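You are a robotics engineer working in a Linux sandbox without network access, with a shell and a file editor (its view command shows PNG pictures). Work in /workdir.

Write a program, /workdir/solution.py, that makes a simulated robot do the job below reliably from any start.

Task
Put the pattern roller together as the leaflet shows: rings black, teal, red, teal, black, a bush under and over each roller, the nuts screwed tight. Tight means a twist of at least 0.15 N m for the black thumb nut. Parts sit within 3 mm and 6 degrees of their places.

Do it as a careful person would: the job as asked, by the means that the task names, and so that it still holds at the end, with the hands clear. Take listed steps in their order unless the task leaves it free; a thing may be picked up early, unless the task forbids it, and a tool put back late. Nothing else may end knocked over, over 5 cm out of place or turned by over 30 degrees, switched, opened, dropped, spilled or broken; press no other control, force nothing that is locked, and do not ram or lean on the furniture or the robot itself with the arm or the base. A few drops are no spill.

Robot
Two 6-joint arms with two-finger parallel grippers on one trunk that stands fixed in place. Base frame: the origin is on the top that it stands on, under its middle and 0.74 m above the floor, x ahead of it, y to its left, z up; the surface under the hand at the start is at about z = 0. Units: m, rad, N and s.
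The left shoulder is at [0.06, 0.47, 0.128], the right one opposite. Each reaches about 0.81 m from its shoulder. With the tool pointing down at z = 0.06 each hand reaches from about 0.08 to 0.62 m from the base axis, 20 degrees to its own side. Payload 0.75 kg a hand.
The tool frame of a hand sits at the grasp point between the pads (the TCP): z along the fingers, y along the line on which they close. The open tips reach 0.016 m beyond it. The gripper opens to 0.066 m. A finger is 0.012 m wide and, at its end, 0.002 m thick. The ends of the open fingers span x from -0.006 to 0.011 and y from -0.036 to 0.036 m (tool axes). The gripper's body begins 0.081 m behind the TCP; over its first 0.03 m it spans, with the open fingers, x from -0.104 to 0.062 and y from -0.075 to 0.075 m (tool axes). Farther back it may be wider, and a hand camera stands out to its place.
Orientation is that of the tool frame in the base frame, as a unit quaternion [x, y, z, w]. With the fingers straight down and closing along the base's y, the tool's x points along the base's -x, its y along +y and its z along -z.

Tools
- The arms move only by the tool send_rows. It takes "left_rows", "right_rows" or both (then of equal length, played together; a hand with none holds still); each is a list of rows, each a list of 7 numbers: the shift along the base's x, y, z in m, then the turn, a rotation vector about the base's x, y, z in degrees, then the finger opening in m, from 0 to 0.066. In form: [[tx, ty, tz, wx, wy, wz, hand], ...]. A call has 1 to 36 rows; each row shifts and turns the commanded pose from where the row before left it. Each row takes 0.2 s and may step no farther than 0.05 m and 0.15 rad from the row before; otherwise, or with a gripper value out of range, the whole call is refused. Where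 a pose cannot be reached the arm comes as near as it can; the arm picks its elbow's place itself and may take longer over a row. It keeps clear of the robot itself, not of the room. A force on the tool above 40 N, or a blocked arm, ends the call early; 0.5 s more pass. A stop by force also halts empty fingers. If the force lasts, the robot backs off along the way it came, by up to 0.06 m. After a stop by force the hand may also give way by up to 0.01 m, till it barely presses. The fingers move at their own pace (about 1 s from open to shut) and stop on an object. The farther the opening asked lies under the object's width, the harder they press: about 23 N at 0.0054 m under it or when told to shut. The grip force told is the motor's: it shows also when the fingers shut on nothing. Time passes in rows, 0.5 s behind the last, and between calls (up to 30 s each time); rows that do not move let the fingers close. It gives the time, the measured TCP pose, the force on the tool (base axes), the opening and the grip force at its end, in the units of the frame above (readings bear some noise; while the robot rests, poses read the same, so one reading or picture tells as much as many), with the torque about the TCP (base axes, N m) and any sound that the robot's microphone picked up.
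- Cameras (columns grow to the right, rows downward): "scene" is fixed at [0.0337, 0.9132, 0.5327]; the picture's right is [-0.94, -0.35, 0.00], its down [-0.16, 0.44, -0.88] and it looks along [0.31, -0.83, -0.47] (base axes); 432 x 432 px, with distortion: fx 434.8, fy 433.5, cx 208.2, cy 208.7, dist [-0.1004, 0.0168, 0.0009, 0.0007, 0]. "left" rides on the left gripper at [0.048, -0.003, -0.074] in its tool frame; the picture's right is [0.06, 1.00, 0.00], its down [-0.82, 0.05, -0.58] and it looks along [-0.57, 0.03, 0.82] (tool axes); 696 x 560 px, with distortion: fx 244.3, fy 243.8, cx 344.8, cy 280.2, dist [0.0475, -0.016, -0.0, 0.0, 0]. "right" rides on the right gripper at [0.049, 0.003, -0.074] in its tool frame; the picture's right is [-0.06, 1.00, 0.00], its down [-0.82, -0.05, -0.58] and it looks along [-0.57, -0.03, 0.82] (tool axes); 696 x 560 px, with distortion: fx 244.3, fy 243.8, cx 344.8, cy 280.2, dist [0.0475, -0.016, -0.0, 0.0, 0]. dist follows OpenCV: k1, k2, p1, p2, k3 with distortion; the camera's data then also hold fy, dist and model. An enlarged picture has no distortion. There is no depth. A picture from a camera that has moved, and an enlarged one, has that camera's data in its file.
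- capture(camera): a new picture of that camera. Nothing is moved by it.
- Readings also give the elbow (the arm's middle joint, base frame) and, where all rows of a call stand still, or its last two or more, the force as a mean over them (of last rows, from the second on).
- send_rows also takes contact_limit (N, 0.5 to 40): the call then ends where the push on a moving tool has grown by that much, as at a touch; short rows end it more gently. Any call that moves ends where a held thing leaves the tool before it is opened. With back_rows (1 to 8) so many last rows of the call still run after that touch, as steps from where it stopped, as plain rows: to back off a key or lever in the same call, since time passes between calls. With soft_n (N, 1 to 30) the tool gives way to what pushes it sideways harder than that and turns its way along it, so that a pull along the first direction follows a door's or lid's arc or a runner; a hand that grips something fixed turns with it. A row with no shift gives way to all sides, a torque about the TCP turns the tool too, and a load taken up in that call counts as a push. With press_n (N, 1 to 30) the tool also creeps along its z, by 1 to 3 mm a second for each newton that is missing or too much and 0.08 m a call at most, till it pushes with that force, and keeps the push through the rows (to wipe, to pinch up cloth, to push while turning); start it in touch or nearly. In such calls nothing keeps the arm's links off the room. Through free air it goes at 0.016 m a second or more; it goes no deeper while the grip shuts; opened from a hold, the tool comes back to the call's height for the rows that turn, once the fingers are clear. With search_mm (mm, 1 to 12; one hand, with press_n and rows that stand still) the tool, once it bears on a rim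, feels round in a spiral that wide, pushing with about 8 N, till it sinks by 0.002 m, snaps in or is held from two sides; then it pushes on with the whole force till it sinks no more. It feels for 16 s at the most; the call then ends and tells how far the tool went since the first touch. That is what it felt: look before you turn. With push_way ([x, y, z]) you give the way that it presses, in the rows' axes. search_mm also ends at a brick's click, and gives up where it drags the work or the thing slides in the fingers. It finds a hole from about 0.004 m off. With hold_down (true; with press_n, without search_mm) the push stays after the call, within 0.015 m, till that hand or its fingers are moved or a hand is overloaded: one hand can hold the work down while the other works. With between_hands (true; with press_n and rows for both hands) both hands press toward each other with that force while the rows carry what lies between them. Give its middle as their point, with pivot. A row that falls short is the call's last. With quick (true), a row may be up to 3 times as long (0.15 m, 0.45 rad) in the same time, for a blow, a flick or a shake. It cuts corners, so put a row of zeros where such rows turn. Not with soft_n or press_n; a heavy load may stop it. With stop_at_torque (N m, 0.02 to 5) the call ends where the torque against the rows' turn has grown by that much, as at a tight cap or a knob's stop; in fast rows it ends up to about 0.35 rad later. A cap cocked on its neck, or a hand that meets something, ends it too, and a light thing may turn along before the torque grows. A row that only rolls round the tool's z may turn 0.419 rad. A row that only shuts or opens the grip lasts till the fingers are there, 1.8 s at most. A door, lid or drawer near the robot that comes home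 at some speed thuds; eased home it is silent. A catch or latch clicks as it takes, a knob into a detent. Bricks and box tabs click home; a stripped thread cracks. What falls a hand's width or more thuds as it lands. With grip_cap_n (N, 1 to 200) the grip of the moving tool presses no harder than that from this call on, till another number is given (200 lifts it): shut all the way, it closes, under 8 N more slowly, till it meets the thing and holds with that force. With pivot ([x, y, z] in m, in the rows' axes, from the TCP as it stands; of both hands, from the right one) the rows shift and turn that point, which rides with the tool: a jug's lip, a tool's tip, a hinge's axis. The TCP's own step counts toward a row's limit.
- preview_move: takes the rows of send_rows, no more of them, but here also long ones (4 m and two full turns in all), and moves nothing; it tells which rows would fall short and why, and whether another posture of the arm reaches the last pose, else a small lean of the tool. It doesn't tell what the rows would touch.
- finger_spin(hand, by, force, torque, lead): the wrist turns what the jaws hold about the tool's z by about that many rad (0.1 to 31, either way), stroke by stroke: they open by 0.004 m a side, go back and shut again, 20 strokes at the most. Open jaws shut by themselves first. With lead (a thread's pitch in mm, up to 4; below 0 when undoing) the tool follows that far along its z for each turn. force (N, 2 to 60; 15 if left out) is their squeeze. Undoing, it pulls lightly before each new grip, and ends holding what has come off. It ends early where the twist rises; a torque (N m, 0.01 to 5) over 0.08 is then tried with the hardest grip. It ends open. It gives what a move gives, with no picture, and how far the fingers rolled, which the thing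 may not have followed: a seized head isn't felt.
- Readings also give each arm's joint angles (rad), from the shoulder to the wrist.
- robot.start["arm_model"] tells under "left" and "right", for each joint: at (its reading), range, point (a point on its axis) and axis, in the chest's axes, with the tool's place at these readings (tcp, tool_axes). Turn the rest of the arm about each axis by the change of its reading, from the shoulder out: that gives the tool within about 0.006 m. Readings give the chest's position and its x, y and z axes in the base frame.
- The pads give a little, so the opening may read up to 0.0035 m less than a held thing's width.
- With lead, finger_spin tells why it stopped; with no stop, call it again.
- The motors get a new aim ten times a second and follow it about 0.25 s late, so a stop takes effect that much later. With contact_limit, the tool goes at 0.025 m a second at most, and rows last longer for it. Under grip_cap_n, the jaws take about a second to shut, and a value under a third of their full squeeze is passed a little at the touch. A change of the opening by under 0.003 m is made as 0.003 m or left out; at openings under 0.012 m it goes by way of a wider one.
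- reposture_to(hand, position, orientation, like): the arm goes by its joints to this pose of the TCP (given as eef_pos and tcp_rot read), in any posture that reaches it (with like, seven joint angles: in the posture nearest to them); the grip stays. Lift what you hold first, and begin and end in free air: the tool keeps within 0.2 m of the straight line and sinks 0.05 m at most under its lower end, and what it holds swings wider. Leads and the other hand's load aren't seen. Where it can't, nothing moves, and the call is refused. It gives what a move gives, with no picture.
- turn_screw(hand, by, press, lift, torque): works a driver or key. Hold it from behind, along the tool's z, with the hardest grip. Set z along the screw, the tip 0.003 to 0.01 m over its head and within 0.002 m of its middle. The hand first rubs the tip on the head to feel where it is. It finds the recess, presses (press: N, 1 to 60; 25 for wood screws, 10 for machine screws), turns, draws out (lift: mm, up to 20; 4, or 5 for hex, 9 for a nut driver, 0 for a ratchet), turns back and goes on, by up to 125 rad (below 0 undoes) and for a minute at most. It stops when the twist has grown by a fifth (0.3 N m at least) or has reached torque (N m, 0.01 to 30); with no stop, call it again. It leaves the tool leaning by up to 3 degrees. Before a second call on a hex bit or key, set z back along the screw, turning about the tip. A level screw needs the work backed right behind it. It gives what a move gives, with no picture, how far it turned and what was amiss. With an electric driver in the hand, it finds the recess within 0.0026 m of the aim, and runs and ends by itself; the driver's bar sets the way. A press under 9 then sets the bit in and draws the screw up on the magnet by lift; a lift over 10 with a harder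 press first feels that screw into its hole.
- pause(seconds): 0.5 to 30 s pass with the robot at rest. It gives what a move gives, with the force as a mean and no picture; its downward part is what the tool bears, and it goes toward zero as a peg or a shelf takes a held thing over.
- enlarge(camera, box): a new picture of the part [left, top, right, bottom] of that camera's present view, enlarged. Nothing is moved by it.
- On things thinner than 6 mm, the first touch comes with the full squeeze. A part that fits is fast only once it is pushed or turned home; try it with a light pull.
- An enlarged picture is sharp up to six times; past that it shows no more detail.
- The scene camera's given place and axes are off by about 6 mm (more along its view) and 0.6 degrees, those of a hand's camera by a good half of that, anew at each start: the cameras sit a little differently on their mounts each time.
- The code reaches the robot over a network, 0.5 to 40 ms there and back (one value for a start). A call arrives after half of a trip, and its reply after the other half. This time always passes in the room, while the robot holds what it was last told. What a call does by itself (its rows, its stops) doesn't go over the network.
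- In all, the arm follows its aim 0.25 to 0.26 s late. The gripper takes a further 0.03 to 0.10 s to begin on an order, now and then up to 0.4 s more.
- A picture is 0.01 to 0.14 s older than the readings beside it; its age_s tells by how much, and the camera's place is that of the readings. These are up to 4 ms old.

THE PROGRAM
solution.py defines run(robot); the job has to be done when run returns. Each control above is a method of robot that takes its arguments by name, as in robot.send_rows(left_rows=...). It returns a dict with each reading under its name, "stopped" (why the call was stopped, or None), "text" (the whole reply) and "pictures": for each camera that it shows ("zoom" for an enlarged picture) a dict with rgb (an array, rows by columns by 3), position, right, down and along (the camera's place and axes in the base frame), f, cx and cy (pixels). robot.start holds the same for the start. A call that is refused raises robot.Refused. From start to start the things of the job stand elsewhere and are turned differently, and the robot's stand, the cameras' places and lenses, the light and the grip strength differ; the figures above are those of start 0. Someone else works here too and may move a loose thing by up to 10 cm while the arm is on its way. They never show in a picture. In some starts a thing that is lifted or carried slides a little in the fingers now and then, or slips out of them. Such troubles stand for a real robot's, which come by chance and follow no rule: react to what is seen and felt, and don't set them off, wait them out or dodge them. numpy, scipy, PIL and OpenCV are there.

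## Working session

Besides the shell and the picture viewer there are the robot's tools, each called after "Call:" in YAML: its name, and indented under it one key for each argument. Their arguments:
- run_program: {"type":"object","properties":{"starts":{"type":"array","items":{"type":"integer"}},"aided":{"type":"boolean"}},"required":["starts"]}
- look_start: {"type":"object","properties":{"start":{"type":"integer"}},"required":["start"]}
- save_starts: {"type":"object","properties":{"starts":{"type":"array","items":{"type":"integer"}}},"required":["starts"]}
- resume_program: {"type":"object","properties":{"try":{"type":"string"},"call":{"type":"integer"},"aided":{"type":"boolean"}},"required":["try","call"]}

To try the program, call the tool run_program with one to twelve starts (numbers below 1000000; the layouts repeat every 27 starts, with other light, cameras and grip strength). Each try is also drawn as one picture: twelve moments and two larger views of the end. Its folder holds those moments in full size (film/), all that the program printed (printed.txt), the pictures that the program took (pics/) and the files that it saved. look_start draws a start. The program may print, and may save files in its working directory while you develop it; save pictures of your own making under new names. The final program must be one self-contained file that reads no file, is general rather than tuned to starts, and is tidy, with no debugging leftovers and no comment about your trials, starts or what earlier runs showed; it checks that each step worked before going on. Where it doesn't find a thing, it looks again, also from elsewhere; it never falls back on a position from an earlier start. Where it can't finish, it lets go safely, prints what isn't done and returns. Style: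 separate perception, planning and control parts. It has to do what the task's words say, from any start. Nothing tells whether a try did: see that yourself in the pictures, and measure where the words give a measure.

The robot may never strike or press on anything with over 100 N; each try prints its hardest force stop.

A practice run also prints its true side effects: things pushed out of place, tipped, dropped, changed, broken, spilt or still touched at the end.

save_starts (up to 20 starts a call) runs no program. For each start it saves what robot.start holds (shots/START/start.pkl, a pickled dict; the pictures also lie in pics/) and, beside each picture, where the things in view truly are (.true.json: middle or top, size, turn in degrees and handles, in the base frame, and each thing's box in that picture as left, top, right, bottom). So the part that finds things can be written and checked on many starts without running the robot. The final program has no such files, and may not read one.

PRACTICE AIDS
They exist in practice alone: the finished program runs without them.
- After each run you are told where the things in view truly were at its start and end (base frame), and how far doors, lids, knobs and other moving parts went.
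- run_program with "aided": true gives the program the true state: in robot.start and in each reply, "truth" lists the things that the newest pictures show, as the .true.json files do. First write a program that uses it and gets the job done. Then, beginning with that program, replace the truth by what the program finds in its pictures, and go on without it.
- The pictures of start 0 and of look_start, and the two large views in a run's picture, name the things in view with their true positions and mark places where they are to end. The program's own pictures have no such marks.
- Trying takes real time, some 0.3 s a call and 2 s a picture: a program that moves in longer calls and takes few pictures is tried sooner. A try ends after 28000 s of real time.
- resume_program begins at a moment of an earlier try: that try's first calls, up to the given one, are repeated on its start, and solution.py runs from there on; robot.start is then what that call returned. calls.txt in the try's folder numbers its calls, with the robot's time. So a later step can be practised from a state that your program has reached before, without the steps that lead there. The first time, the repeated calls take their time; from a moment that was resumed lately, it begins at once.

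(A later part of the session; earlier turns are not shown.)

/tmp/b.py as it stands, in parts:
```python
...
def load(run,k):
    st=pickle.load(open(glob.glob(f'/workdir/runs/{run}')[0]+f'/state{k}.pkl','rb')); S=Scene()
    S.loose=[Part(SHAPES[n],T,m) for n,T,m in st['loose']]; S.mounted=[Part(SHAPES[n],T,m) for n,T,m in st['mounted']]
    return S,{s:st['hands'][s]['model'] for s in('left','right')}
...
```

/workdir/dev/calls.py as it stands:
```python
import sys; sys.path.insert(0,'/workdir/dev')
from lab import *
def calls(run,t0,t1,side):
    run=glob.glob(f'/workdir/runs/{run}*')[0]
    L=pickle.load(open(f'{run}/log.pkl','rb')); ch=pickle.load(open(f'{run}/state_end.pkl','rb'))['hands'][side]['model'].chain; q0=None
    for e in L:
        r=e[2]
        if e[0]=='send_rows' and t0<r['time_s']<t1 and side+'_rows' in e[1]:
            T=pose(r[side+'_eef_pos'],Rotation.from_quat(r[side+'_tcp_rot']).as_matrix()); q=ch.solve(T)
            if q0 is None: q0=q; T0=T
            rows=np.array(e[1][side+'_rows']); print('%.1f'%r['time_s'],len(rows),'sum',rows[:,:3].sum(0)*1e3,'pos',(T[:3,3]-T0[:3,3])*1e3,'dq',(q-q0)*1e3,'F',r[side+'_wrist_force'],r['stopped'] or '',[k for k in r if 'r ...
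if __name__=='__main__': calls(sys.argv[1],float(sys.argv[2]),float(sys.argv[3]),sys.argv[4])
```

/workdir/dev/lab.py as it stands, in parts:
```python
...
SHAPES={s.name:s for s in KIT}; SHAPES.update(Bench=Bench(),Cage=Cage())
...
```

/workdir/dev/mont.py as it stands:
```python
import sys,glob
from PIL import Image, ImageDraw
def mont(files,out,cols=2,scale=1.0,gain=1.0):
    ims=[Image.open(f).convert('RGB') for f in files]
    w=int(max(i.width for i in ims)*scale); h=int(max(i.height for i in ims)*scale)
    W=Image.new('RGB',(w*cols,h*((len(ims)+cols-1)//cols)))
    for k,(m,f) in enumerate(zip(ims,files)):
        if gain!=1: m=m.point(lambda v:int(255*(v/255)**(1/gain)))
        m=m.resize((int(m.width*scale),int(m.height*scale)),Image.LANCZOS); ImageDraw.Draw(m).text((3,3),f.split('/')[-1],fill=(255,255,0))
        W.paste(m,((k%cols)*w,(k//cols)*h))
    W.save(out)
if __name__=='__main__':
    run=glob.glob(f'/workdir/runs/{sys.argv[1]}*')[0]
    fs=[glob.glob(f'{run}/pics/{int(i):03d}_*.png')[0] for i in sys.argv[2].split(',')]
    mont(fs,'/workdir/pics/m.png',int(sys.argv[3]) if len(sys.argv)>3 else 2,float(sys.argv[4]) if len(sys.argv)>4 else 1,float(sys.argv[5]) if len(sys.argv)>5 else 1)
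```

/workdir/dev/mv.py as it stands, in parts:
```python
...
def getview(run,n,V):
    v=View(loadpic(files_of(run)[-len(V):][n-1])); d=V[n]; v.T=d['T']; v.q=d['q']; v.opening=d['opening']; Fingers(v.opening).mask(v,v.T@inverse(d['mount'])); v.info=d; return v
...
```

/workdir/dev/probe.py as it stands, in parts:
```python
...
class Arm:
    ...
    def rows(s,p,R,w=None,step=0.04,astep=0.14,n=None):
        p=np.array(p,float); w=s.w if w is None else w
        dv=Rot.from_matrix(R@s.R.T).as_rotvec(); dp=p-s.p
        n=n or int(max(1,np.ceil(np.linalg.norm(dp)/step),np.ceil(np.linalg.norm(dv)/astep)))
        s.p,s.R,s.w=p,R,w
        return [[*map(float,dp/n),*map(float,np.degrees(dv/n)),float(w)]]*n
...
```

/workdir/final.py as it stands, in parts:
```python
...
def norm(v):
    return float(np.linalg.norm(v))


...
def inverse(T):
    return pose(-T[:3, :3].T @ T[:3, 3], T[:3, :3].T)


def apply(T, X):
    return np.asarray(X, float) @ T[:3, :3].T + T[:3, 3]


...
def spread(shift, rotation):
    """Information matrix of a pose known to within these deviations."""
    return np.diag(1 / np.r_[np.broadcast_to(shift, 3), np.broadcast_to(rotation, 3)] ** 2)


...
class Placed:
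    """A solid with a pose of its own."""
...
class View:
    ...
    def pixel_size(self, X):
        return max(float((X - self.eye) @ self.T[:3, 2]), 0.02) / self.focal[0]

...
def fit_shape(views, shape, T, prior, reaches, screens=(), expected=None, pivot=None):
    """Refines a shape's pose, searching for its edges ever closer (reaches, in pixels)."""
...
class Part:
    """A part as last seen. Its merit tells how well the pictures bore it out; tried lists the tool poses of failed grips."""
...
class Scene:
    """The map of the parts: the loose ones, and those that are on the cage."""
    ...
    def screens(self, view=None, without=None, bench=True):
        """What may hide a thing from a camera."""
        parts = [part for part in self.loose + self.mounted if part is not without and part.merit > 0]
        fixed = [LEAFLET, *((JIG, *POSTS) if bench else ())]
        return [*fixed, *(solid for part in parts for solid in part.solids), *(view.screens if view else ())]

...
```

```bash
cd /workdir && grep -B5 "was felt to go on" runs/03[1-3]_*/out.txt | cut -c1-150 | head -40; grep -h " seated " runs/03[1-3]_*/out.txt | awk '{print $4}' | sort -g | awk '{a[NR]=$1} END{print NR; for(i=1;i<=40;i++) printf "%s ",a[i]; print ""}'
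cat > dev/settlestat.py <<'EOF'
import sys; sys.path.insert(0,'/workdir/dev')
from lab import *
out=[]
for run in sorted(g for r in sys.argv[1:] for g in glob.glob(f'/workdir/runs/{r}*')):
    if not os.path.exists(run+'/log.pkl'): continue
    L=pickle.load(open(f'{run}/log.pkl','rb')); seq=[]
    def flush():
        if len(seq)>1:
            cmd=np.cumsum([s[1] for s in seq[1:]],0); pos=np.array([s[2] for s in seq[1:]])-seq[0][2]
            out.append((np.linalg.norm(cmd[:,:2],axis=1).max()*1e3,np.linalg.norm((cmd-pos)[:,:2],axis=1).max()*1e3,len(seq),run[-12:],seq[0][0],seq[0][3]))
        seq.clear()
    for e in L:
        if e[0]=='send_rows':
            side='left' if 'left_rows' in e[1] else 'right'; rows=np.array(e[1][side+'_rows'])
            # a settle ends with: still, half, half, still
            if len(rows)>=5 and np.abs(rows[-1,:6]).max()==0 and np.abs(rows[-4,:6]).max()<2e-1 and np.abs(rows[-4,:3]).max()<2e-4 and np.abs(rows[-3,:3]).max()>2e-4:
                seq.append((e[2]['time_s'],rows[:,:3].sum(0),np.array(e[2][side+'_eef_pos']),side)); continue
        flush()
out.sort(key=lambda o:-o[1]); print(len(out))
for o in out[:30]: print('cmd %.1f lost %.1f n%d %s t%.0f %s'%o)
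print(np.percentile([o[1] for o in out],[50,75,90,95,99]), np.bincount([o[2] for o in out]))
EOF
python dev/settlestat.py 031 033
```

```text
runs/033_start169/out.txt- 712 p118 left [-27.5   9.7  -0.7]
runs/033_start169/out.txt- 712 p119 seated 0.040 207 [-1.1  0.  -0.2] [-0.2  0.  -0.5]
runs/033_start169/out.txt- 721 p121 seated 0.11 254 [-0.5 -1.3  0.6] [-0.2 -0.3  0.6]
runs/033_start169/out.txt- 727 p123 seated 0.11 289 [-0.2 -0.3 -2.1] [-1.1 -0.4  0.2]
runs/033_start169/out.txt- 738 p125 seated 0.080 300 [0.1 0.8 0.8] [0.3 0.5 0.6]
runs/033_start169/out.txt:The side plate was felt to go on, but can't be made out there.
377
0.000 0.000 0.000 0.000 0.000 0.040 0.050 0.080 0.11 0.11 0.20 0.21 0.23 0.25 0.27 0.28 0.29 0.30 0.30 0.31 0.32 0.33 0.33 0.34 0.34 0.36 0.36 0.36 0.39 0.39 0.39 0.40 0.40 0.40 0.40 0.41 0.41 0.41 0.41 0.41 
732
cmd 27.3 lost 22.1 n7 033_start169 t688 right
cmd 16.5 lost 21.6 n5 033_start170 t550 right
cmd 17.7 lost 18.4 n6 031_start145 t664 right
cmd 17.3 lost 18.1 n6 031_start136 t438 right
cmd 25.2 lost 17.4 n7 033_start163 t481 right
cmd 17.2 lost 17.2 n6 031_start140 t424 right
cmd 17.0 lost 15.0 n7 033_start165 t516 right
cmd 4.6 lost 4.8 n2 033_start158 t901 right
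cmd 2.5 lost 4.3 n5 033_start170 t806 left
cmd 2.2 lost 4.1 n6 031_start160 t233 left
cmd 3.6 lost 3.9 n7 033_start163 t672 right
cmd 2.3 lost 3.8 n7 033_start163 t526 right
cmd 4.3 lost 3.8 n7 033_start163 t993 left
cmd 2.8 lost 3.7 n6 031_start149 t278 left
cmd 1.6 lost 3.7 n7 033_start163 t432 left
cmd 2.9 lost 3.7 n6 031_start153 t161 left
cmd 4.2 lost 3.6 n6 031_start160 t598 right
cmd 1.8 lost 3.6 n4 033_start163 t979 left
cmd 2.2 lost 3.6 n7 031_start143 t727 right
cmd 3.7 lost 3.6 n4 033_start166 t621 right
cmd 2.9 lost 3.5 n7 031_start149 t179 left
cmd 2.4 lost 3.5 n7 033_start166 t905 left
cmd 4.2 lost 3.5 n6 031_start143 t624 left
cmd 1.7 lost 3.3 n7 031_start149 t479 left
cmd 3.1 lost 3.3 n7 031_start149 t160 left
cmd 3.0 lost 3.3 n4 033_start163 t1146 right
cmd 5.0 lost 3.3 n2 033_start167 t153 left
cmd 2.2 lost 3.3 n6 033_start163 t713 right
cmd 3.0 lost 3.2 n4 033_start165 t201 left
cmd 3.0 lost 3.2 n5 031_start149 t608 right
[0.9 1.6 2.3 3.1 4.6] [  0   0 380 171  90  36  27  28]
```

```bash
cd /workdir && for a in "033_start170 547 562" "031_start145 661 677" "031_start136 435 451" "031_start140 421 437" "033_start165 513 530"; do set -- $a; echo "--- $a"; awk -v a=$2 -v b=$3 '$1>=a-2 && $1<=b+3' runs/$1/out.txt | cut -c1-120; python dev/calls.py $1 $2 $3 right | cut -c1-170; done
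```

```text
--- 033_start170 547 562
 545 p85 held 0.80 398 [-1.1 -0.   0.7] [ 0.3 -0.1 -0.1]
 548 p87 held 0.77 405 [-0.1  0.1 -0. ] [-0.  -0.2  0. ]
 548 p87 cage 0.75 95 [-0.2 -1.   0.9] [ 0.  -0.1  0. ]
 557 p87 settled 0.76 [ 0.1 -0.1  0.3]
 558 p87 down [-1.   0.5 -0. ] [10.3, 15.2, 5.6]
 560 p87 down [-0.7 -0.1  2.7] [8.9, 12.5, 4.0]
 561 p87 seat [-0.9 -0.5  1.4] [8.7, 13.8, 3.4] 69.67
 563 p87 seat [-0.7 -0.7  3.1] [1.3, 0.2, 1.0] 46.08
 564 p87 seat [-1.4 -0.5  5.9] [2.5, 2.5, 4.2] 24.21
 565 p87 seat [-1.2 -0.6  7.2] [1.8, 2.5, 5.1] 5.10
548.3 14 sum [-115.5  225.1  140.5] pos [0. 0. 0.] dq [0. 0. 0. 0. 0. 0.] F [-8.1, -11.9, -6.8]  
550.5 5 sum [-36.8   6.2  -0.2] pos [-19.4   0.8 -12.1] dq [ 45.5 -61.7 136.4 -48.7 -73.7  38.3] F [13.8, 14.6, 5.4]  
552.0 5 sum [-15.    6.9   7.2] pos [-53.   18.7  -2.2] dq [ 99.6 -79.8 144.2  -9.6 -85.8  57.5] F [10.3, 16.5, 6.4]  
553.6 5 sum [11.2 -6.3 -1.6] pos [-37.1   9.7  -4.6] dq [ 70.3 -75.2 141.  -18.9 -78.7  52.6] F [10.9, 14.3, 5.6]  
555.1 5 sum [ 1.6 -1.  -0.1] pos [-35.3   9.   -3.9] dq [ 68.4 -70.4 129.3 -23.8 -69.2  51. ] F [10.7, 16.1, 6.5]  
556.6 5 sum [ 0.6 -0.6 -0.6] pos [-34.8   8.5  -4.9] dq [ 68.  -76.2 143.2 -25.5 -81.5  42.7] F [10.3, 15.6, 6.6]  
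558.4 6 sum [  0.4   0.3 -16. ] pos [-35.2   8.5 -20.8] dq [  68.7  -89.9  218.8  -21.5 -142.3   29.9] F [10.3, 15.2, 5.6]  
560.1 6 sum [  0.4   0.3 -16. ] pos [-34.7   7.8 -34.1] dq [  67.6 -101.9  284.   -17.5 -199.2   23.7] F [8.9, 12.5, 4.0]  
561.4 4 sum [  0.6   0.4 -22.3] pos [-34.6   7.4 -57.7] dq [  67.4 -105.9  368.2  -10.4 -275.     4.8] F [8.7, 13.8, 3.4]  
--- 031_start145 661 677
 659 p116 grip 39.20 26.30
 660 p117 held 0.75 293 [-1.3 -0.1 -0. ] [ 0.  -0.1  0. ]
 663 p119 held 0.69 292 [-0.  0.  0.] [-0.8 -0.2  0.4]
 663 p119 cage 0.67 67 [-1.   0.2  0.9] [0.  0.1 0.1]
 672 p119 settled 0.098 [-0.2  0.1 -0.2]
 674 p119 down [ 0.1  0.1 -1.3] [9.5, 13.6, 1.5]
 675 p119 seat [ 0.1 -0.1  0.6] [3.2, 3.6, -1.2] 0.000
 677 p119 left [-0.7  0.7  5.4]
 677 p120 seated 0.71 272 [-1.2  0.9 -0.3] [-0.1 -0.   0.1]
 677 p120 == thumb nut square post
 677 p120 step 12 call 413 cpu 69
662.9 8 sum [-94.1   4.  126.9] pos [0. 0. 0.] dq [0. 0. 0. 0. 0. 0.] F [12.6, 18.2, 3.0]  
664.5 5 sum [-36.7  -7.7  -1.5] pos [-20.1 -16.4   0.3] dq [  27.4 -145.5  249.2  -37.5 -128.7   26.7] F [12.7, 12.5, 2.4]  
666.0 5 sum [-15.5   8.5   3.5] pos [-51.    0.1   4.5] dq [  77.5 -144.6  238.5   -4.6 -117.8   18.8] F [9.2, 14.0, 1.3]  
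667.5 5 sum [ 9.3 -4.6 -0.4] pos [-41.5  -4.3   3.6] dq [  63.6 -145.9  242.7  -17.4 -124.5   27.5] F [9.1, 14.2, 1.8]  
669.2 5 sum [ 3.6 -2.   0.1] pos [-39.2  -6.3   3.8] dq [  57.6 -153.5  256.3  -13.8 -135.5   20.1] F [6.5, 10.2, -0.3]  
670.8 5 sum [ 2.2 -0.8  0. ] pos [-36.5  -7.3   5.6] dq [  52.2 -149.7  243.6  -13.2 -124.3   23. ] F [8.3, 12.9, 2.6]  
672.3 5 sum [ 0.6 -0.2 -1.1] pos [-35.6  -7.7   2.9] dq [  53.3 -146.7  245.5  -22.  -126.    29.1] F [8.5, 14.0, 2.1]  
673.8 5 sum [  0.4   0.8 -18.6] pos [-35.4  -7.4 -13. ] dq [  53.  -150.3  306.2  -14.8 -187.5   11. ] F [9.5, 13.6, 1.5]  
674.7 2 sum [ 0.1  0.2 -4.5] pos [-35.4  -7.6 -13.6] dq [  53.8 -152.1  311.2  -17.2 -192.3   11.3] F [3.2, 3.6, -1.2]  
675.6 1 sum [0. 0. 0.] pos [-35.5  -7.6 -13.7] dq [  53.5 -150.6  308.6  -16.2 -188.9    8.5] F [4.6, 5.8, 1.1]  
--- 031_start136 435 451
 436 p76 held 0.72 364 [ 0.1  0.1 -0.3] [-0.2 -0.1  0.2]
 436 p76 cage 0.61 65 [-0.8  0.2  1.5] [ 0.  -0.   0.4]
 446 p76 settled 0.56 [ 0.2 -0.   0.2]
 447 p76 down [-0.6 -0.6 10.4] [7.0, 10.3, 10.6]
 452 p76 down [ 0.8 -0.7 -0.8] [10.2, 15.4, 5.3]
 454 p76 down [-1.1 -1.7 14.8] [2.6, 6.6, 8.4]
436.4 19 sum [  5.3 142.  140.4] pos [0. 0. 0.] dq [0. 0. 0. 0. 0. 0.] F [-10.0, -17.2, -9.7]  
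438.1 5 sum [-28.4 -16.3   0.4] pos [ -9.1 -21.2  -9.9] dq [   3.8 -130.3  246.8  -25.3 -109.3   -1.9] F [13.8, 15.4, 5.2]  
439.6 5 sum [-15.7   7.2   6.8] pos [-40.8  -5.5   0. ] dq [  53.6 -138.9  236.5   10.  -105.1   15.8] F [10.1, 18.7, 6.9]  
441.1 5 sum [ 9.6 -4.8 -1.9] pos [-29.2 -11.2  -1.1] dq [  34.5 -138.1  237.    -0.2 -105.     6. ] F [8.0, 11.3, 4.4]  
442.7 5 sum [ 2.7 -1.5 -1.2] pos [-25.9 -13.1  -2.8] dq [  29.5 -140.6  246.3   -4.9 -111.9   11.7] F [8.2, 12.6, 4.4]  
444.2 5 sum [ 0.7 -0.4 -0.2] pos [-26.9 -13.6  -3.2] dq [  31.  -138.4  241.4   -6.9 -101.9   11.3] F [10.4, 17.3, 7.5]  
445.7 5 sum [ 1.3 -0.1  0.1] pos [-24.5 -14.5  -3. ] dq [  26.6 -143.1  250.7   -6.  -113.3    2.6] F [9.9, 16.9, 7.3]  
447.3 5 sum [  0.4   0.4 -15.9] pos [-25.1 -14.4  -8.5] dq [  28.7 -165.7  312.2   -5.2 -171.8   -1.6] F [7.0, 10.3, 10.6]  
450.8 15 sum [2.7 2.6 0.8] pos [-24.1 -14.6 -14.1] dq [  28.  -150.5  299.    -9.9 -152.5    3.6] F [-4.1, -8.6, -4.6]  
--- 031_start140 421 437
 423 p78 held 0.75 405 [ 0.3  0.2 -0.3] [-0.2  0.1  0.1]
 423 p78 cage 0.70 97 [-0.6 -0.4  1.6] [ 0.1 -0.   0.1]
 432 p78 settled 0.11 [ 0.2  0.1 -0.1]
 434 p78 down [0.2 0.4 0.3] [9.6, 16.4, 6.4]
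 435 p78 down [-1.2 -1.6  9.5] [4.1, 7.6, 4.2]
 440 p78 down [-1.  -0.1  1.2] [7.6, 14.9, 6.3]
422.6 18 sum [  4.3 207.8 142.3] pos [0. 0. 0.] dq [0. 0. 0. 0. 0. 0.] F [-7.7, -12.1, -7.4]  
424.2 5 sum [-37.3   8.8   1.8] pos [-19.    4.1  -8.6] dq [ 48.2 -47.7 106.5 -48.9 -70.6  41. ] F [13.0, 15.6, 6.6]  
425.7 5 sum [-15.6   7.2   6.1] pos [-48.8  20.4  -0.1] dq [ 97.3 -45.9  80.7 -19.6 -56.   62.9] F [9.1, 16.4, 7.0]  
427.2 5 sum [ 8.5 -5.2 -1.5] pos [-40.3  15.8  -1.5] dq [ 79.9 -46.   84.6 -17.4 -56.3  49.2] F [9.8, 16.7, 6.8]  
428.8 5 sum [ 3.4 -2.5 -0.6] pos [-37.3  12.6  -2.8] dq [ 74.9 -54.8 102.7 -23.9 -66.5  51.9] F [9.6, 16.7, 6.2]  
430.3 5 sum [ 1.6 -0.6  0.2] pos [-35.1  12.5  -2.2] dq [ 73.3 -50.6  93.8 -29.7 -62.8  48.5] F [10.0, 16.9, 6.3]  
431.8 5 sum [ 0.3 -0.6 -0.2] pos [-34.5  11.3  -2.2] dq [ 70.8 -55.6 102.4 -27.8 -67.8  51.5] F [9.8, 17.3, 6.4]  
433.5 6 sum [  0.1   0.3 -16. ] pos [-34.5  11.9 -18.2] dq [  72.   -62.8  166.9  -26.5 -121.7   45.1] F [9.6, 16.4, 6.4]  
435.2 6 sum [  0.1   0.3 -16. ] pos [-35.9   9.8 -24.8] dq [  72.9  -92.   242.1  -23.8 -186.9   34.7] F [4.1, 7.6, 4.2]  
--- 033_start165 513 530
 514 p88 held 0.79 373 [-0.2  0.   0.1] [-0.1 -0.2  0.1]
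 514 p88 cage 0.63 50 [ 0.3 -0.2  0.7] [0.1 0.2 0. ]
 525 p88 settled 1.17 [ 0.2 -0.1  0.3]
 527 p88 down [-1.8 -1.9 13.5] [4.4, 9.7, 10.5]
 532 p88 down [-0.2 -1.5 13.5] [6.3, 10.4, 9.6]
513.8 17 sum [-75.1 134.  135.4] pos [0. 0. 0.] dq [0. 0. 0. 0. 0. 0.] F [-7.3, -17.4, -8.4]  
516.2 5 sum [ 12.5 -34.2   0.7] pos [  0.4 -21.9  -7.6] dq [ -27.1 -115.5  219.6   31.5 -102.7  -31.2] F [5.5, 20.2, 5.8]  
517.7 5 sum [10.  -7.7  4.6] pos [  3.6 -26.4  -4.6] dq [ -32.6 -125.4  225.7   22.8  -99.1  -30.6] F [3.9, 19.6, 3.9]  
519.2 5 sum [ 4.1 -1.9  1. ] pos [ 25.9 -39.1  -2.9] dq [ -69.8 -124.8  218.8    0.9  -90.3  -30. ] F [6.1, 15.0, 4.7]  
520.8 5 sum [-9.2  5.8  0. ] pos [ 18.3 -33.2  -2.6] dq [ -59.8 -122.6  215.5   20.4  -95.   -37.7] F [7.4, 16.1, 5.3]  
522.3 5 sum [-4.6  2.2 -0.2] pos [ 13.4 -30.4  -2.7] dq [ -49.7 -123.8  218.5   19.2  -98.7  -30.2] F [8.3, 17.3, 6.6]  
523.8 5 sum [-1.7  0.6 -0.1] pos [ 11.5 -30.5  -2.9] dq [ -45.8 -127.4  224.6   15.9  -99.8  -27.8] F [7.4, 16.7, 6.7]  
525.3 5 sum [-0.6  0.6  0. ] pos [  9.6 -28.8  -2.7] dq [ -43.7 -127.6  225.3   22.5 -104.   -36.2] F [7.5, 17.0, 5.6]  
526.9 5 sum [  0.7  -0.3 -16.1] pos [  8.6 -31.3  -5.4] dq [ -43.8 -159.6  292.7   20.6 -158.9  -32.4] F [4.4, 9.7, 10.5]  
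```

```bash
cd /workdir && python - <<'EOF'
import glob,re,numpy as np
rows=[]
for f in glob.glob('runs/03[0-3]_*/out.txt'):
    name=None
    for l in open(f):
        w=l.split()
        if len(w)>3 and w[2]=='==': name=' '.join(w[3:5])
        if len(w)>3 and w[2] in('down','seat'):
            v=[float(x) for x in l.split('[')[1].split(']')[0].split()]
            rows.append((round(np.hypot(*v[:2]),1),w[2],v[2],name,f[5:17],w[0]))
for k in('down','seat'):
    r=sorted([x for x in rows if x[1]==k],reverse=True); print(k,len(r)); [print('  ',x) for x in r[:10]]
EOF
grep -h " offset " runs/033_*/out.txt | cut -c1-100
```

```text
down 680
   (np.float64(29.6), 'down', 2.9, 'side plate', '033_start169', '709')
   (np.float64(4.0), 'down', 16.2, 'white bush', '033_start166', '196')
   (np.float64(4.0), 'down', 15.7, 'teal ring', '031_start160', '295')
   (np.float64(4.0), 'down', 2.6, 'foam roller', '031_start160', '472')
   (np.float64(3.9), 'down', 15.5, 'white bush', '031_start140', '194')
   (np.float64(3.9), 'down', 14.7, 'handle square', '033_start168', '588')
   (np.float64(3.8), 'down', 13.6, 'teal ring', '031_start141', '315')
   (np.float64(3.7), 'down', 13.9, 'white bush', '031_start136', '152')
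   (np.float64(3.7), 'down', 9.9, 'black ring', '033_start161', '258')
   (np.float64(3.6), 'down', 15.0, 'white bush', '033_start167', '198')
seat 828
   (np.float64(29.1), 'seat', 1.0, 'side plate', '033_start169', '710')
   (np.float64(3.5), 'seat', 16.2, 'white bush', '031_start139', '272')
   (np.float64(3.2), 'seat', 4.4, 'foam roller', '031_start160', '478')
   (np.float64(3.2), 'seat', 4.3, 'foam roller', '031_start160', '479')
   (np.float64(3.1), 'seat', 4.7, 'foam roller', '031_start160', '480')
   (np.float64(3.0), 'seat', 22.9, 'white bush', '031_start139', '354')
   (np.float64(2.7), 'seat', 21.4, 'white bush', '031_start139', '352')
   (np.float64(2.7), 'seat', 17.3, 'white bush', '031_start139', '283')
   (np.float64(2.7), 'seat', 5.5, 'handle square', '033_start163', '690')
   (np.float64(2.7), 'seat', 2.0, 'foam roller', '031_start160', '476')
 782 p145 offset 0.67 167 [ 0.5 -1.   7.6] [-1.6  0.9  0.2]
 979 p163 offset 0.67 103 [ 2.5 -2.5  8.6] [-0.   2.1 -0.6]
 997 p166 offset 0.65 106 [ 1.9 -2.4  7.9] [-1.3  2.1 -0.5]
1142 p193 offset 0.69 111 [ 2.4 -2.6  8.8] [-0.6  2.  -0.8]
1159 p196 offset 0.72 118 [ 1.4 -5.5 10.2] [-0.8  2.2 -0.7]
1204 p207 offset 0.65 106 [ 2.2 -2.3  8.2] [-0.8  1.2 -0.7]
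1221 p210 offset 0.64 110 [ 1.9 -1.5  8.2] [-0.8  0.6 -0.4]
1417 p230 offset 0.95 116 [0.2 0.5 8.7] [ 0.3 -0.   0.9]
 758 p132 offset 0.73 164 [ 1.5 -0.9  7.9] [-3.5 -0.1  0.5]
 946 p150 offset 0.72 124 [0.8 0.2 7.7] [-1.2 -0.4  0. ]
 743 p121 offset 0.73 170 [ 1.  -0.7  8.2] [-2.7  0.8  0.9]
 943 p139 offset 0.78 125 [ 1.  -0.   7.7] [-0.9 -1.1  0.7]
1103 p151 offset 0.94 115 [ 0.8 -0.1  8.5] [0.4 0.1 0.5]
 777 p122 offset 0.040 177 [-5.   0.8  7.8] [ 0.1 -0.4  0.4]
 794 p125 offset 0.030 175 [-3.6 -1.   8.3] [0.6 0.3 0.4]
 894 p144 offset 0.71 169 [ 0.9 -0.2  7.8] [-3.1 -0.   0.5]
1083 p162 offset 0.35 127 [-0.7  2.2  5.5] [-2.4 -2.6  2.8]
1256 p182 offset 0.94 126 [0.5 1.4 8.3] [-1.5 -1.6  0.8]
 818 p127 offset 0.10 184 [-2.  -0.6  4.1] [-1.4  1.9  4. ]
1008 p145 offset 0.72 121 [0.8 0.7 7.3] [-1.5 -0.9  0.2]
1180 p158 offset 0.93 117 [ 0.9 -1.5  8.1] [-0.8  0.6  0.9]
 708 p121 offset 0.29 184 [-0.9 -1.8  4.3] [-2.   2.1  3.4]
 948 p149 offset 0.69 114 [0.3 0.8 7.5] [ 0.1 -0.9  0.3]
1085 p159 offset 0.93 122 [-0.5  0.6  8.3] [ 1.7 -0.7  0.6]
 886 p148 offset 0.73 160 [ 0.5 -0.3  7.7] [-2.7  0.3 -0. ]
1079 p168 offset 0.75 115 [0.9 0.4 7.7] [-0.2 -0.3 -0.1]
1269 p188 offset 0.93 115 [-0.3 -1.4  8.7] [-1.4 -0.   1.6]
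 728 p119 offset 0.75 161 [ 0.9 -1.8  8. ] [-1.2  1.7  1.2]
 921 p139 offset 0.70 116 [ 1.2 -1.6  8. ] [0.3 1.4 0.9]
1134 p165 offset 0.92 116 [ 0.  -0.1  8.1] [1.2 0.2 0.7]
 744 p126 offset 0.73 155 [ 0.7 -1.4  7.6] [-2.1  1.1  0.9]
 947 p146 offset 0.72 118 [1.  1.1 7.8] [-0.9 -1.5  0.2]
1099 p158 offset 0.95 113 [ 0.2 -0.6  8.6] [ 0.  -0.   1.5]
 713 p121 offset 0.75 159 [ 1.7 -1.4  7.7] [-3.   2.1  0.7]
 898 p141 offset 0.75 117 [0.8 0.9 7.5] [-0.4 -0.8  0.2]
1178 p173 offset 0.94 121 [-0.2  0.5  8.5] [-0.7 -0.9  0.5]
 815 p142 offset 0.080 183 [-2.4 -0.3  4.1] [0.3 0.4 3.4]
 833 p145 offset 0.10 192 [-1.5  4.8  8.5] [-0.1  0.7  1.8]
 977 p172 offset 0.10 181 [-0.8  1.5  8.9] [ 0.5  0.1 -0.9]
1171 p190 offset 0.030 113 [-1.  -0.4  7.7] [ 1.   0.6 -1.3]
1366 p210 offset 0.020 115 [ 0.9 -1.8  5.5] [-1.  -0.   0.5]
 818 p135 offset 0.80 156 [2.1 0.1 8.1] [-2.4 -0.4 -0. ]
1009 p153 offset 0.79 131 [ 0.5 -0.   7.6] [-3.2 -0.1  0. ]
1166 p163 offset 0.96 118 [0.1 0.9 8. ] [-0.6 -1.1  0.3]
```

```bash
cd /workdir && grep -A7 "== again" runs/033_start16[1-8]/out.txt | cut -c15-190 | grep -v "at nut" | head -90
```

```text
161/out.txt:1211 p152 == again [  0.   0. 171.]
161/out.txt-1224 p154 nut again 0.60 111 [-0.3 -0.9  3.6]
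161/out.txt-1232 p154 turned 0 0.092 [31 27 31] -2.45 22.60 [-0.4  1.8  6.1]
161/out.txt:1235 p154 == again [  0.   53.2 171. ]
161/out.txt-1237 p156 nut again 0.51 114 [ 0.8 -1.7  5. ]
161/out.txt-1245 p156 turned 0 0.092 [30 36 38] -2.45 22.20 [-0.8  0.2  7.9]
161/out.txt-1252 p156 end cpu 89

162/out.txt:1367 p183 == again [  0.   0. 171.]
162/out.txt-1380 p185 nut again 0.59 112 [-0.1 -0.7  3.7]
162/out.txt-1390 p185 turned 0 0.11 [18 31 35] -2.45 22.30 [0.9 0.  5.8]
162/out.txt:1392 p185 == again [  0.   53.2 171. ]
162/out.txt-1394 p187 nut again 0.53 114 [ 0.3 -2.   6.5]
162/out.txt-1404 p187 turned 0 0.11 [22 30  0  0] -2.20 0.000 [-3.9 -7.5  8.5]
162/out.txt-1411 p187 end cpu 100

163/out.txt:1291 p159 == again [  0.   0. 171.]
163/out.txt-1304 p161 nut again 0.57 112 [-0.3 -0.7  3.3]
163/out.txt-1313 p161 turned 0 0.092 [33 28 22] -2.45 23.00 [0.7 1.2 7.5]
163/out.txt:1315 p161 == again [  0.   53.2 171. ]
163/out.txt-1318 p163 nut again 0.56 114 [ 0.5 -1.2  4.6]
163/out.txt-1324 p163 turned 0 0.091 [39 39] -2.55 22.40 [1.1 0.3 6.4]
163/out.txt-1331 p163 end cpu 94

164/out.txt:1188 p160 == again [  0.   0. 171.]
164/out.txt-1200 p162 nut again 0.56 112 [-0.2 -0.9  4.1]
164/out.txt-1209 p162 turned 0 0.11 [29 25 44] -2.45 22.20 [0.9 1.6 7.2]
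164/out.txt:1211 p162 == again [  0.   53.2 171. ]
164/out.txt-1213 p164 nut again 0.53 114 [ 0.8 -1.4  5.1]
164/out.txt-1221 p164 turned 0 0.11 [31 27 27] -2.45 22.40 [1.3 1.9 6.8]
164/out.txt-1228 p164 end cpu 102

165/out.txt:1385 p189 == again [  0.   0. 171.]
165/out.txt-1398 p191 nut again 0.40 112 [-0.  -0.8  2.5]
165/out.txt-1408 p191 turned 0 0.10 [21 24 20 25 30] -2.25 22.20 [1.  1.1 7.5]
165/out.txt:1410 p191 == again [  0.   53.2 171. ]
165/out.txt-1413 p193 nut again 0.38 117 [ 0.8 -1.9  7.4]
165/out.txt-1422 p193 turned 0 0.11 [26 31 31] -2.45 22.20 [ 1.2 -1.4  9.3]
165/out.txt-1429 p193 end cpu 113

166/out.txt:1252 p166 == again [  0.   0. 171.]
166/out.txt-1264 p168 nut again 0.67 112 [-0.4 -0.9  3.5]
166/out.txt-1271 p168 turned 0 0.10 [33 41] -2.55 22.30 [-0.  1.  7.]
166/out.txt:1273 p168 == again [  0.   53.2 171. ]
166/out.txt-1276 p170 nut again 0.56 115 [ 0.6 -1.2  4.8]
166/out.txt-1283 p170 turned 0 0.11 [26 22 18 44] -2.35 22.30 [-0.8  0.9  7.5]
166/out.txt-1290 p170 end cpu 96

167/out.txt:1233 p161 == again [  0.   0. 171.]
167/out.txt-1245 p163 nut again 0.45 112 [-0.2 -1.1  2.9]
167/out.txt-1255 p163 turned 0 0.098 [ 3 20 17 27 34] -2.20 22.10 [-1.4  0.7  5.7]
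167/out.txt:1257 p163 == again [  0.   53.2 171. ]
167/out.txt-1260 p165 nut again 0.48 115 [ 0.5 -1.8  7. ]
167/out.txt-1270 p165 turned 0 0.098 [31 28  1 12 23] -2.25 20.80 [-3.1 -4.   6.7]
167/out.txt-1276 p165 end cpu 97

168/out.txt:1290 p174 == again [  0.   0. 171.]
168/out.txt-1303 p176 nut again 0.54 112 [ 0.1 -0.9  3.9]
168/out.txt-1311 p176 turned 0 0.12 [26 25 30] -2.45 22.70 [-0.2  1.1  6.4]
168/out.txt:1314 p176 == again [  0.   53.2 171. ]
168/out.txt-1316 p178 nut again 0.45 113 [ 0.5 -0.8  4.7]
168/out.txt-1323 p178 turned 0 0.12 [35 36 18] -2.45 22.70 [-0.  -1.   7.9]
168/out.txt-1329 p178 end cpu 99
```

```bash
cd /workdir && python dev/mv.py 033_start162 122,125,144,162 2 0.8 && cp pics/m.png pics/m1.png && python dev/mv.py 033_start163 127,126 2 0.8 && cp pics/m.png pics/m2.png; grep -B12 -A12 "p122 offset" runs/033_start162/out.txt | cut -c1-150
```

```text
 748 p117 examine thumb nut [(0.8, 0), (0.79, 0), (0.79, 0), (0.57, 77), (0.56, 84)] [-122.3  -38.    27. ]
 748 p117 plan left 0.030 [ 0.  0. -1.] 0.037 0.022
 752 p118 before 0.73 110 [0.8 0.1 0.6] [-0.   0.4 -0.3]
 758 p118 at part [ 0.3 -0.6  0.7]
 759 p118 grip 22.90 30.30
 761 p119 held 0.81 73 [-0.3 -0.1  1.4] [-0.2 -0.2 -0. ]
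 767 p121 held 0.57 102 [ 0.1  0.1 -0.2] [-0.8  0.6 -0.2]
 767 p121 cage 0.78 52 [-0.9  0.6  0.7] [0.1 0.  0.1]
 770 p121 settled 0.51 [0.  0.1 0. ]
 772 p121 on stud [-0.4 -0.4  8.3] -2.54
 777 p121 started [-2.2  0.   9.2]
 777 p122 held 0.59 116 [-1.6 -0.   0.4] [0.5 0.5 0.1]
 777 p122 offset 0.040 177 [-5.   0.8  7.8] [ 0.1 -0.4  0.4]
thumb nut, middle rod: the thumb nut has missed its stud
 786 p124 held 0.61 101 [ 0.3 -0.1 -0.3] [-0.4 -0.5  0.2]
 786 p124 cage 0.82 37 [-0.6  0.8  0.5] [0. 0. 0.]
 788 p124 settled 0.21 [ 0.1 -0.  -0.2]
 790 p124 on stud [-0.   0.1  8.4] -2.55
 794 p124 started [-1.4 -0.8  9.2]
 794 p125 held 0.60 117 [ 0.1  0.1 -0.5] [1.1 0.8 0.1]
 794 p125 offset 0.030 175 [-3.6 -1.   8.3] [0.6 0.3 0.4]
thumb nut, middle rod: the thumb nut has missed its stud
 806 p127 held 0.85 70 [-0.3 -0.   0.5] [-0.4 -1.1  0.1]
 813 p127 left [-1.5 -0.4 -0.7]
 824 p129 examine thumb nut [(0.76, 0), (0.75, 0), (0.51, 136), (0.51, 137), (0.48, 137)] [  83.  -295.    27.4]
```

View /workdir/pics/m1.png

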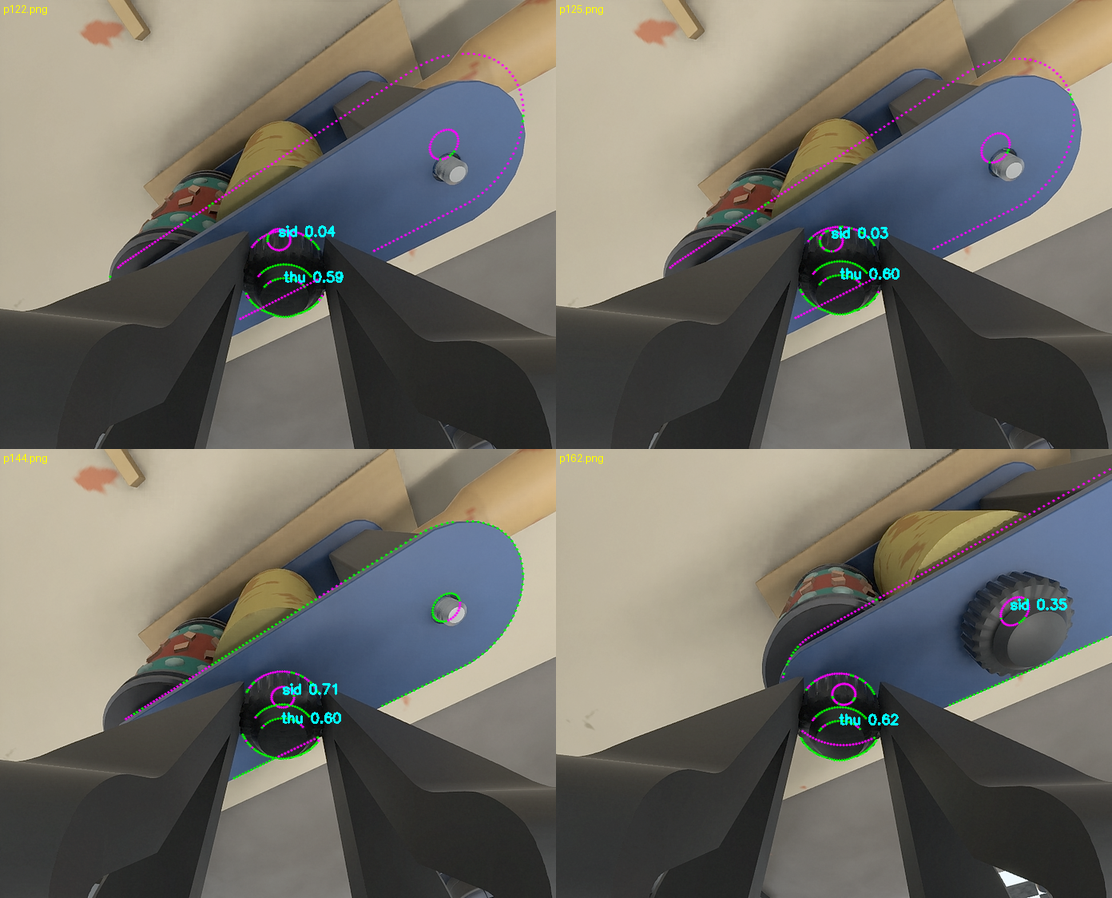

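```bash
cd /workdir && cat src/20_fit.py | sed -n 95,256p
```

```text
def stadium(half_length, radius, z, cue, step):
    """Outline of a plate with round ends that lies along y."""
    rows = [line((s * radius, -half_length, z), (s * radius, half_length, z), s * EX, cue, step) for s in (-1, 1)]
    rows += [arc(np.array([0, s * half_length, z]), radius, cue, step, (1 - s) * math.pi / 2, math.pi) for s in (-1, 1)]
    return np.vstack(rows)


def in_the_way(eye, points, solids):
    """The solids that may stand between the eye and these points."""
    if not len(solids) or not len(points):
        return []
    middle = points.mean(0)
    ray, hubs = middle - eye, np.array([solid.centre for solid in solids]) - eye
    along = np.clip(hubs @ ray / (ray @ ray), 0, 1)
    apart = np.linalg.norm(hubs - along[:, None] * ray, axis=1) - np.linalg.norm(points - middle, axis=1).max()
    return [solid for solid, distance in zip(solids, apart) if distance < solid.reach + 3 * MM]


def hidden(eye, points, solids):
    """Which of these points the solids hide from the eye."""
    found = np.zeros(len(points), bool)
    for solid in in_the_way(eye, points, solids):
        found |= solid.blocks(eye, points, 2 * MM)
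    return found


class View:
    """A picture with its lens and its camera's pose (x right, y down, z ahead)."""

    def __init__(self, picture, T=None):
        self.rgb = np.ascontiguousarray(picture["rgb"][..., :3])
        self.focal = np.array([picture["f"], picture.get("fy", picture["f"])], float)
        self.middle = np.array([picture["cx"], picture["cy"]], float)
        self.bend = np.array(picture.get("dist", (0, 0))[:2], float)
        self.size = np.array(self.rgb.shape[1::-1])
        axes = np.c_[picture["right"], picture["down"], picture["along"]]
        self.told = pose(picture["position"], Rotation.from_matrix(axes).as_matrix())
        self.T = self.told if T is None else T
        self.log = np.log(cv2.GaussianBlur(self.rgb.astype(np.float32), (0, 0), 0.8) + 14)
        self.free, self.screens, self.trust_cues = np.ones(self.rgb.shape[:2], np.uint8), [], True

    @property
    def eye(self):
        return self.T[:3, 3]

    def project(self, X):
        v = (X - self.eye) @ self.T[:3, :3]
        x = v[..., :2] / np.maximum(v[..., 2:], 1e-4)
        r2 = np.minimum((x * x).sum(-1, keepdims=True), 4.0)
        return x * (1 + self.bend[0] * r2 + self.bend[1] * r2 * r2) * self.focal + self.middle

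    def ray(self, uv):
        x = bent = (np.asarray(uv, float) - self.middle) / self.focal
        for _ in range(5):
            r2 = (x * x).sum(-1, keepdims=True)
            x = bent / (1 + self.bend[0] * r2 + self.bend[1] * r2 * r2)
        return unit(np.concatenate([x, np.ones_like(x[..., :1])], -1)) @ self.T[:3, :3].T

    def on_level(self, uv, z):
        d = self.ray(uv)
        return self.eye + d * (z - self.eye[2]) / np.minimum(d[..., 2:], -1e-3)

    def pixel_size(self, X):
        return max(float((X - self.eye) @ self.T[:3, 2]), 0.02) / self.focal[0]

    def shows(self, uv, margin=3):
        """Which pixels lie in the picture and aren't covered by the hand."""
        inside = ((uv >= margin) & (uv < self.size - margin)).all(-1)
        at = np.clip(uv, 0, self.size - 1).astype(int)
        return inside & (self.free[at[..., 1], at[..., 0]] > 0)

    def sample(self, uv):
        uv = uv.astype(np.float32)
        return cv2.remap(self.log, uv[..., 0], uv[..., 1], cv2.INTER_LINEAR, borderMode=cv2.BORDER_REPLICATE)


class Sighting:
    """A shape's visible edge samples in one view, each with the likeliest picture edges near it."""

    def __init__(self, view, shape, T, reach, screens):
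        eye = apply(inverse(T), view.eye)
        rows = shape.edges(eye, shape.spacing * view.pixel_size(T[:3, 3]))
        X = apply(T, rows[:, :3])
        uv = view.project(X)
        keep = view.shows(uv)
        rows, X, uv = rows[keep], X[keep], uv[keep]
        keep = np.ones(len(X), bool)
        for solid in shape.solids:
            keep &= ~solid.blocks(eye, rows[:, :3], -0.25 * MM)
        short = X + unit(view.eye - X) * 3 * MM
        for solid in in_the_way(view.eye, X, screens):
            keep &= ~solid.blocks(view.eye, short, 0.7 * MM)
        rows, X, uv = rows[keep], X[keep], uv[keep]
        along = unit(view.project(X + 1e-4 * rows[:, 3:6] @ T[:3, :3].T) - uv)
        normal = np.c_[along[:, 1], -along[:, 0]]
        outward = view.project(X + 1e-4 * rows[:, 6:9] @ T[:3, :3].T) - uv
        normal *= np.where((normal * outward).sum(1) < 0, -1, 1)[:, None]
        self.view, self.points, self.uv, self.normal = view, rows[:, :3], uv, normal
        if len(X):
            self.offset, self.strength = self.search(along, rows[:, 9:] * view.trust_cues, reach, shape.contrast)
            either_side = view.sample(uv[:, None] + np.array([[-2], [2]]) * normal[:, None])
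            self.washed_out = shape.pale & (either_side.min((1, 2)) > NEARLY_BURNT)

    def search(self, along, cue, reach, contrast):
        steps = np.arange(-reach - 2, reach + 3.0)
        track = self.uv[:, None] + steps[:, None] * self.normal[:, None]
        colour = sum(self.view.sample(track + t * along[:, None]) for t in (-1.5, 0, 1.5)) / 3
        drop = colour[:, :-2] - colour[:, 2:]
        slope = np.where(cue.any(1)[:, None], np.einsum("nmc,nc->nm", drop, cue), 0.6 * np.linalg.norm(drop, axis=2))
        before, at, after = slope[:, :-2], slope[:, 1:-1], slope[:, 2:]
        peak = (at >= before) & (at > after) & (at > 0.25 * contrast) & self.view.shows(track[:, 2:-2], 1)
        strength = np.where(peak, at * at / (at * at + contrast * contrast), 0)
        strength *= np.sqrt(np.maximum(at, 0) / np.maximum(np.where(peak, at, 0).max(1, keepdims=True), 1e-6)).clip(0, 1)
        offset = steps[2:-2] + 0.5 * (before - after) / np.minimum(before - 2 * at + after, -1e-6)
        best = np.argsort(-strength * (1 - 0.3 * (steps[2:-2] / reach) ** 2), axis=1)[:, :3]
        return np.take_along_axis(np.where(peak, offset, 0), best, 1), np.take_along_axis(strength, best, 1)

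    def match(self, T, tolerance):
        """How far each sample is from its picture edge with the shape at T, and the weight of that."""
        moved = ((self.view.project(apply(T, self.points)) - self.uv) * self.normal).sum(1)
        miss = self.offset - moved[:, None]
        weight = self.strength / (1 + (miss / tolerance) ** 2) ** 2
        best = weight.argmax(1)[:, None]
        return np.take_along_axis(miss, best, 1)[:, 0], np.take_along_axis(weight, best, 1)[:, 0]

    def slopes(self, T, pivot):
        X = apply(T, self.points)
        uv = self.view.project(X)
        by_shift = np.stack([((self.view.project(X + 1e-5 * e) - uv) * self.normal).sum(1) for e in np.eye(3)], 1) * 1e5
        return np.hstack([by_shift, np.cross(X - pivot, by_shift)])


# score: mean support of the visible edge samples; weakest: that on the worst side; information: about the pivot, without the prior
Fit = namedtuple("Fit", "T score weakest count information")
COMPASS = revolved([(1, 0)], 8)[:, :2]


def fit_shape(views, shape, T, prior, reaches, screens=(), expected=None, pivot=None):
    """Refines a shape's pose, searching for its edges ever closer (reaches, in pixels)."""
    expected = T if expected is None else expected
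    anchor = np.zeros(3) if pivot is None else apply(inverse(expected), pivot)
    information, sightings = np.zeros((6, 6)), []
    for reach in reaches:
        sightings = [s for s in (Sighting(v, shape, T, int(reach), screens) for v in views) if len(s.points)]
        if sum(len(s.points) for s in sightings) < 8:
            return Fit(T, 0.0, 0.0, 0, np.zeros((6, 6)))
        slopes = np.vstack([s.slopes(T, apply(T, anchor)) for s in sightings])
        for tolerance in np.maximum(reach * np.array([0.8, 0.55, 0.4, 0.3]), 1.0):
            miss, weight = np.hstack([s.match(T, tolerance) for s in sightings])
            weighted = slopes.T * weight / tolerance ** 2
            information = weighted @ slopes
            pull = np.r_[apply(expected, anchor) - apply(T, anchor), gap(T, expected)[3:]]
            T = nudged(T, np.linalg.solve(information + prior, weighted @ miss + prior @ pull), apply(T, anchor))
    support, weakest, count = 0.0, 0.0, 0
    for sighting in sightings:
        weight = sighting.match(T, 2.0)[1]
        telling = (weight > 0.5) | ~sighting.washed_out
        weight, sides = weight[telling], np.maximum(sighting.normal[telling] @ COMPASS.T, 0) ** 3
        weakest += len(weight) * ((weight @ sides + 0.2) / (sides.sum(0) + 1)).min()
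        support, count = support + float(weight.sum()), count + len(weight)
    return Fit(T, support / max(count, 1), weakest / max(count, 1), count, information)
```

```bash
cd /workdir && cat > dev/offsetfit.py <<'EOF'
import sys; sys.path.insert(0,'/workdir/dev')
from mv import *
for run in sorted(g for r in sys.argv[1:] for g in glob.glob(f'/workdir/runs/{r}*')):
    if run.endswith('169'): continue
    V,F=pickle.load(open(run+'/views.pkl','rb')); step=None
    for l in open(run+'/out.txt'):
        w=l.split()
        if len(w)>3 and w[2]=='step': step=int(w[3])
        if len(w)>3 and w[2]=='offset':
            n=int(w[1][1:]); v=getview(run,n,V); st=pickle.load(open(f'{run}/state{step}.pkl','rb')); S=Scene()
            S.mounted=[Part(SHAPES[a],T,m) for a,T,m in st['mounted']]; plate=next(p for p in S.mounted if p.shape is PLATE)
            tool=v.T@inverse(v.info['mount']); held=inverse(tool)@v.T@[x for k,x in F[n].items() if k[0]=='thumb nut'][0][2] if 0 else None
            nut=[x for k,x in F[n].items() if k[0]=='thumb nut'][0][2]; nutT=v.T@nut
            v.screens=[Placed(s,nutT) for s in NUT.hull]; hole=np.array([0,STEPS[step][1],SHOULDER+PLATE.height]); out=''
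            for prior,reaches in ((spread(3*MM,.01),[13,7,4,3]),(spread(4*MM,.01),[40,24,13,7,4,3]),(spread(4*MM,.01),[60,40,24,13,7,4,3])):
                fit=fit_shape([v],PLATE,plate.T,prior,reaches,S.screens(v,plate,bench=False)+STUDS)
                off=apply(nutT,-NUT.height/2*EZ)-apply(fit.T@inverse(plate.T),hole); out+=' | %.2f %s %s'%(fit.score,off/MM,gap(plate.T,fit.T)[:3]/MM)
            print(run[-3:],n,step,'px %.2f'%(v.pixel_size(hole)/MM),out)
EOF
python dev/offsetfit.py 033
```

```text
139 145 12 px 0.26  | 0.68 [ 0.5 -1.   7.6] [-1.6  0.9  0.2] | 0.71 [ 1.6 -0.3  9.6] [-2.7  0.3 -1.7] | 0.71 [ 1.6 -0.3  9.6] [-2.7  0.3 -1.7]
139 163 13 px 0.26  | 0.67 [ 2.5 -2.5  8.6] [-0.   2.1 -0.6] | 0.66 [ 2.5 -2.6  8.6] [-0.   2.2 -0.6] | 0.66 [ 2.5 -2.7  8.6] [-0.   2.3 -0.6]
139 166 13 px 0.26  | 0.65 [ 1.9 -2.4  7.9] [-1.3  2.1 -0.5] | 0.65 [ 1.9 -2.5  7.9] [-1.3  2.2 -0.5] | 0.65 [ 1.9 -2.5  8. ] [-1.3  2.2 -0.5]
139 193 13 px 0.26  | 0.69 [ 2.4 -2.6  8.8] [-0.6  2.  -0.8] | 0.69 [ 2.4 -2.6  8.8] [-0.6  2.1 -0.8] | 0.69 [ 2.4 -2.6  8.8] [-0.6  2.1 -0.8]
139 196 13 px 0.25  | 0.72 [ 1.4 -5.5 10.2] [-0.8  2.2 -0.7] | 0.72 [ 1.4 -5.5 10.2] [-0.8  2.2 -0.7] | 0.72 [ 1.4 -5.5 10.2] [-0.8  2.2 -0.7]
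139 207 13 px 0.26  | 0.65 [ 2.2 -2.3  8.2] [-0.8  1.2 -0.7] | 0.64 [ 2.2 -2.4  8.2] [-0.8  1.3 -0.7] | 0.64 [ 2.2 -2.4  8.2] [-0.8  1.3 -0.7]
139 210 13 px 0.26  | 0.64 [ 2.  -1.5  8.2] [-0.8  0.6 -0.4] | 0.66 [ 2.4 -2.4  8.4] [-0.9  1.6 -0.7] | 0.66 [ 2.4 -2.4  8.4] [-0.9  1.6 -0.7]
139 230 14 px 0.26  | 0.95 [0.2 0.5 8.7] [ 0.3 -0.   0.9] | 0.95 [0.2 0.5 8.7] [ 0.3 -0.   0.9] | 0.95 [0.2 0.5 8.7] [ 0.3 -0.   0.9]
158 132 12 px 0.26  | 0.73 [ 1.5 -0.9  7.9] [-3.5 -0.1  0.5] | 0.73 [ 1.5 -0.9  7.9] [-3.5 -0.1  0.5] | 0.73 [ 1.5 -0.9  7.9] [-3.5 -0.1  0.5]
158 150 13 px 0.26  | 0.72 [0.8 0.2 7.7] [-1.2 -0.4  0. ] | 0.73 [ 0.8 -0.   7.7] [-1.2 -0.2  0. ] | 0.73 [ 0.8 -0.   7.7] [-1.2 -0.2  0. ]Traceback (most recent call last):
  File "/workdir/dev/offsetfit.py", line 8, in <module>
    if len(w)>3 and w[2]=='step': step=int(w[3])
                                       ~~~^^^^^^
ValueError: invalid literal for int() with base 10: 'kept'
```

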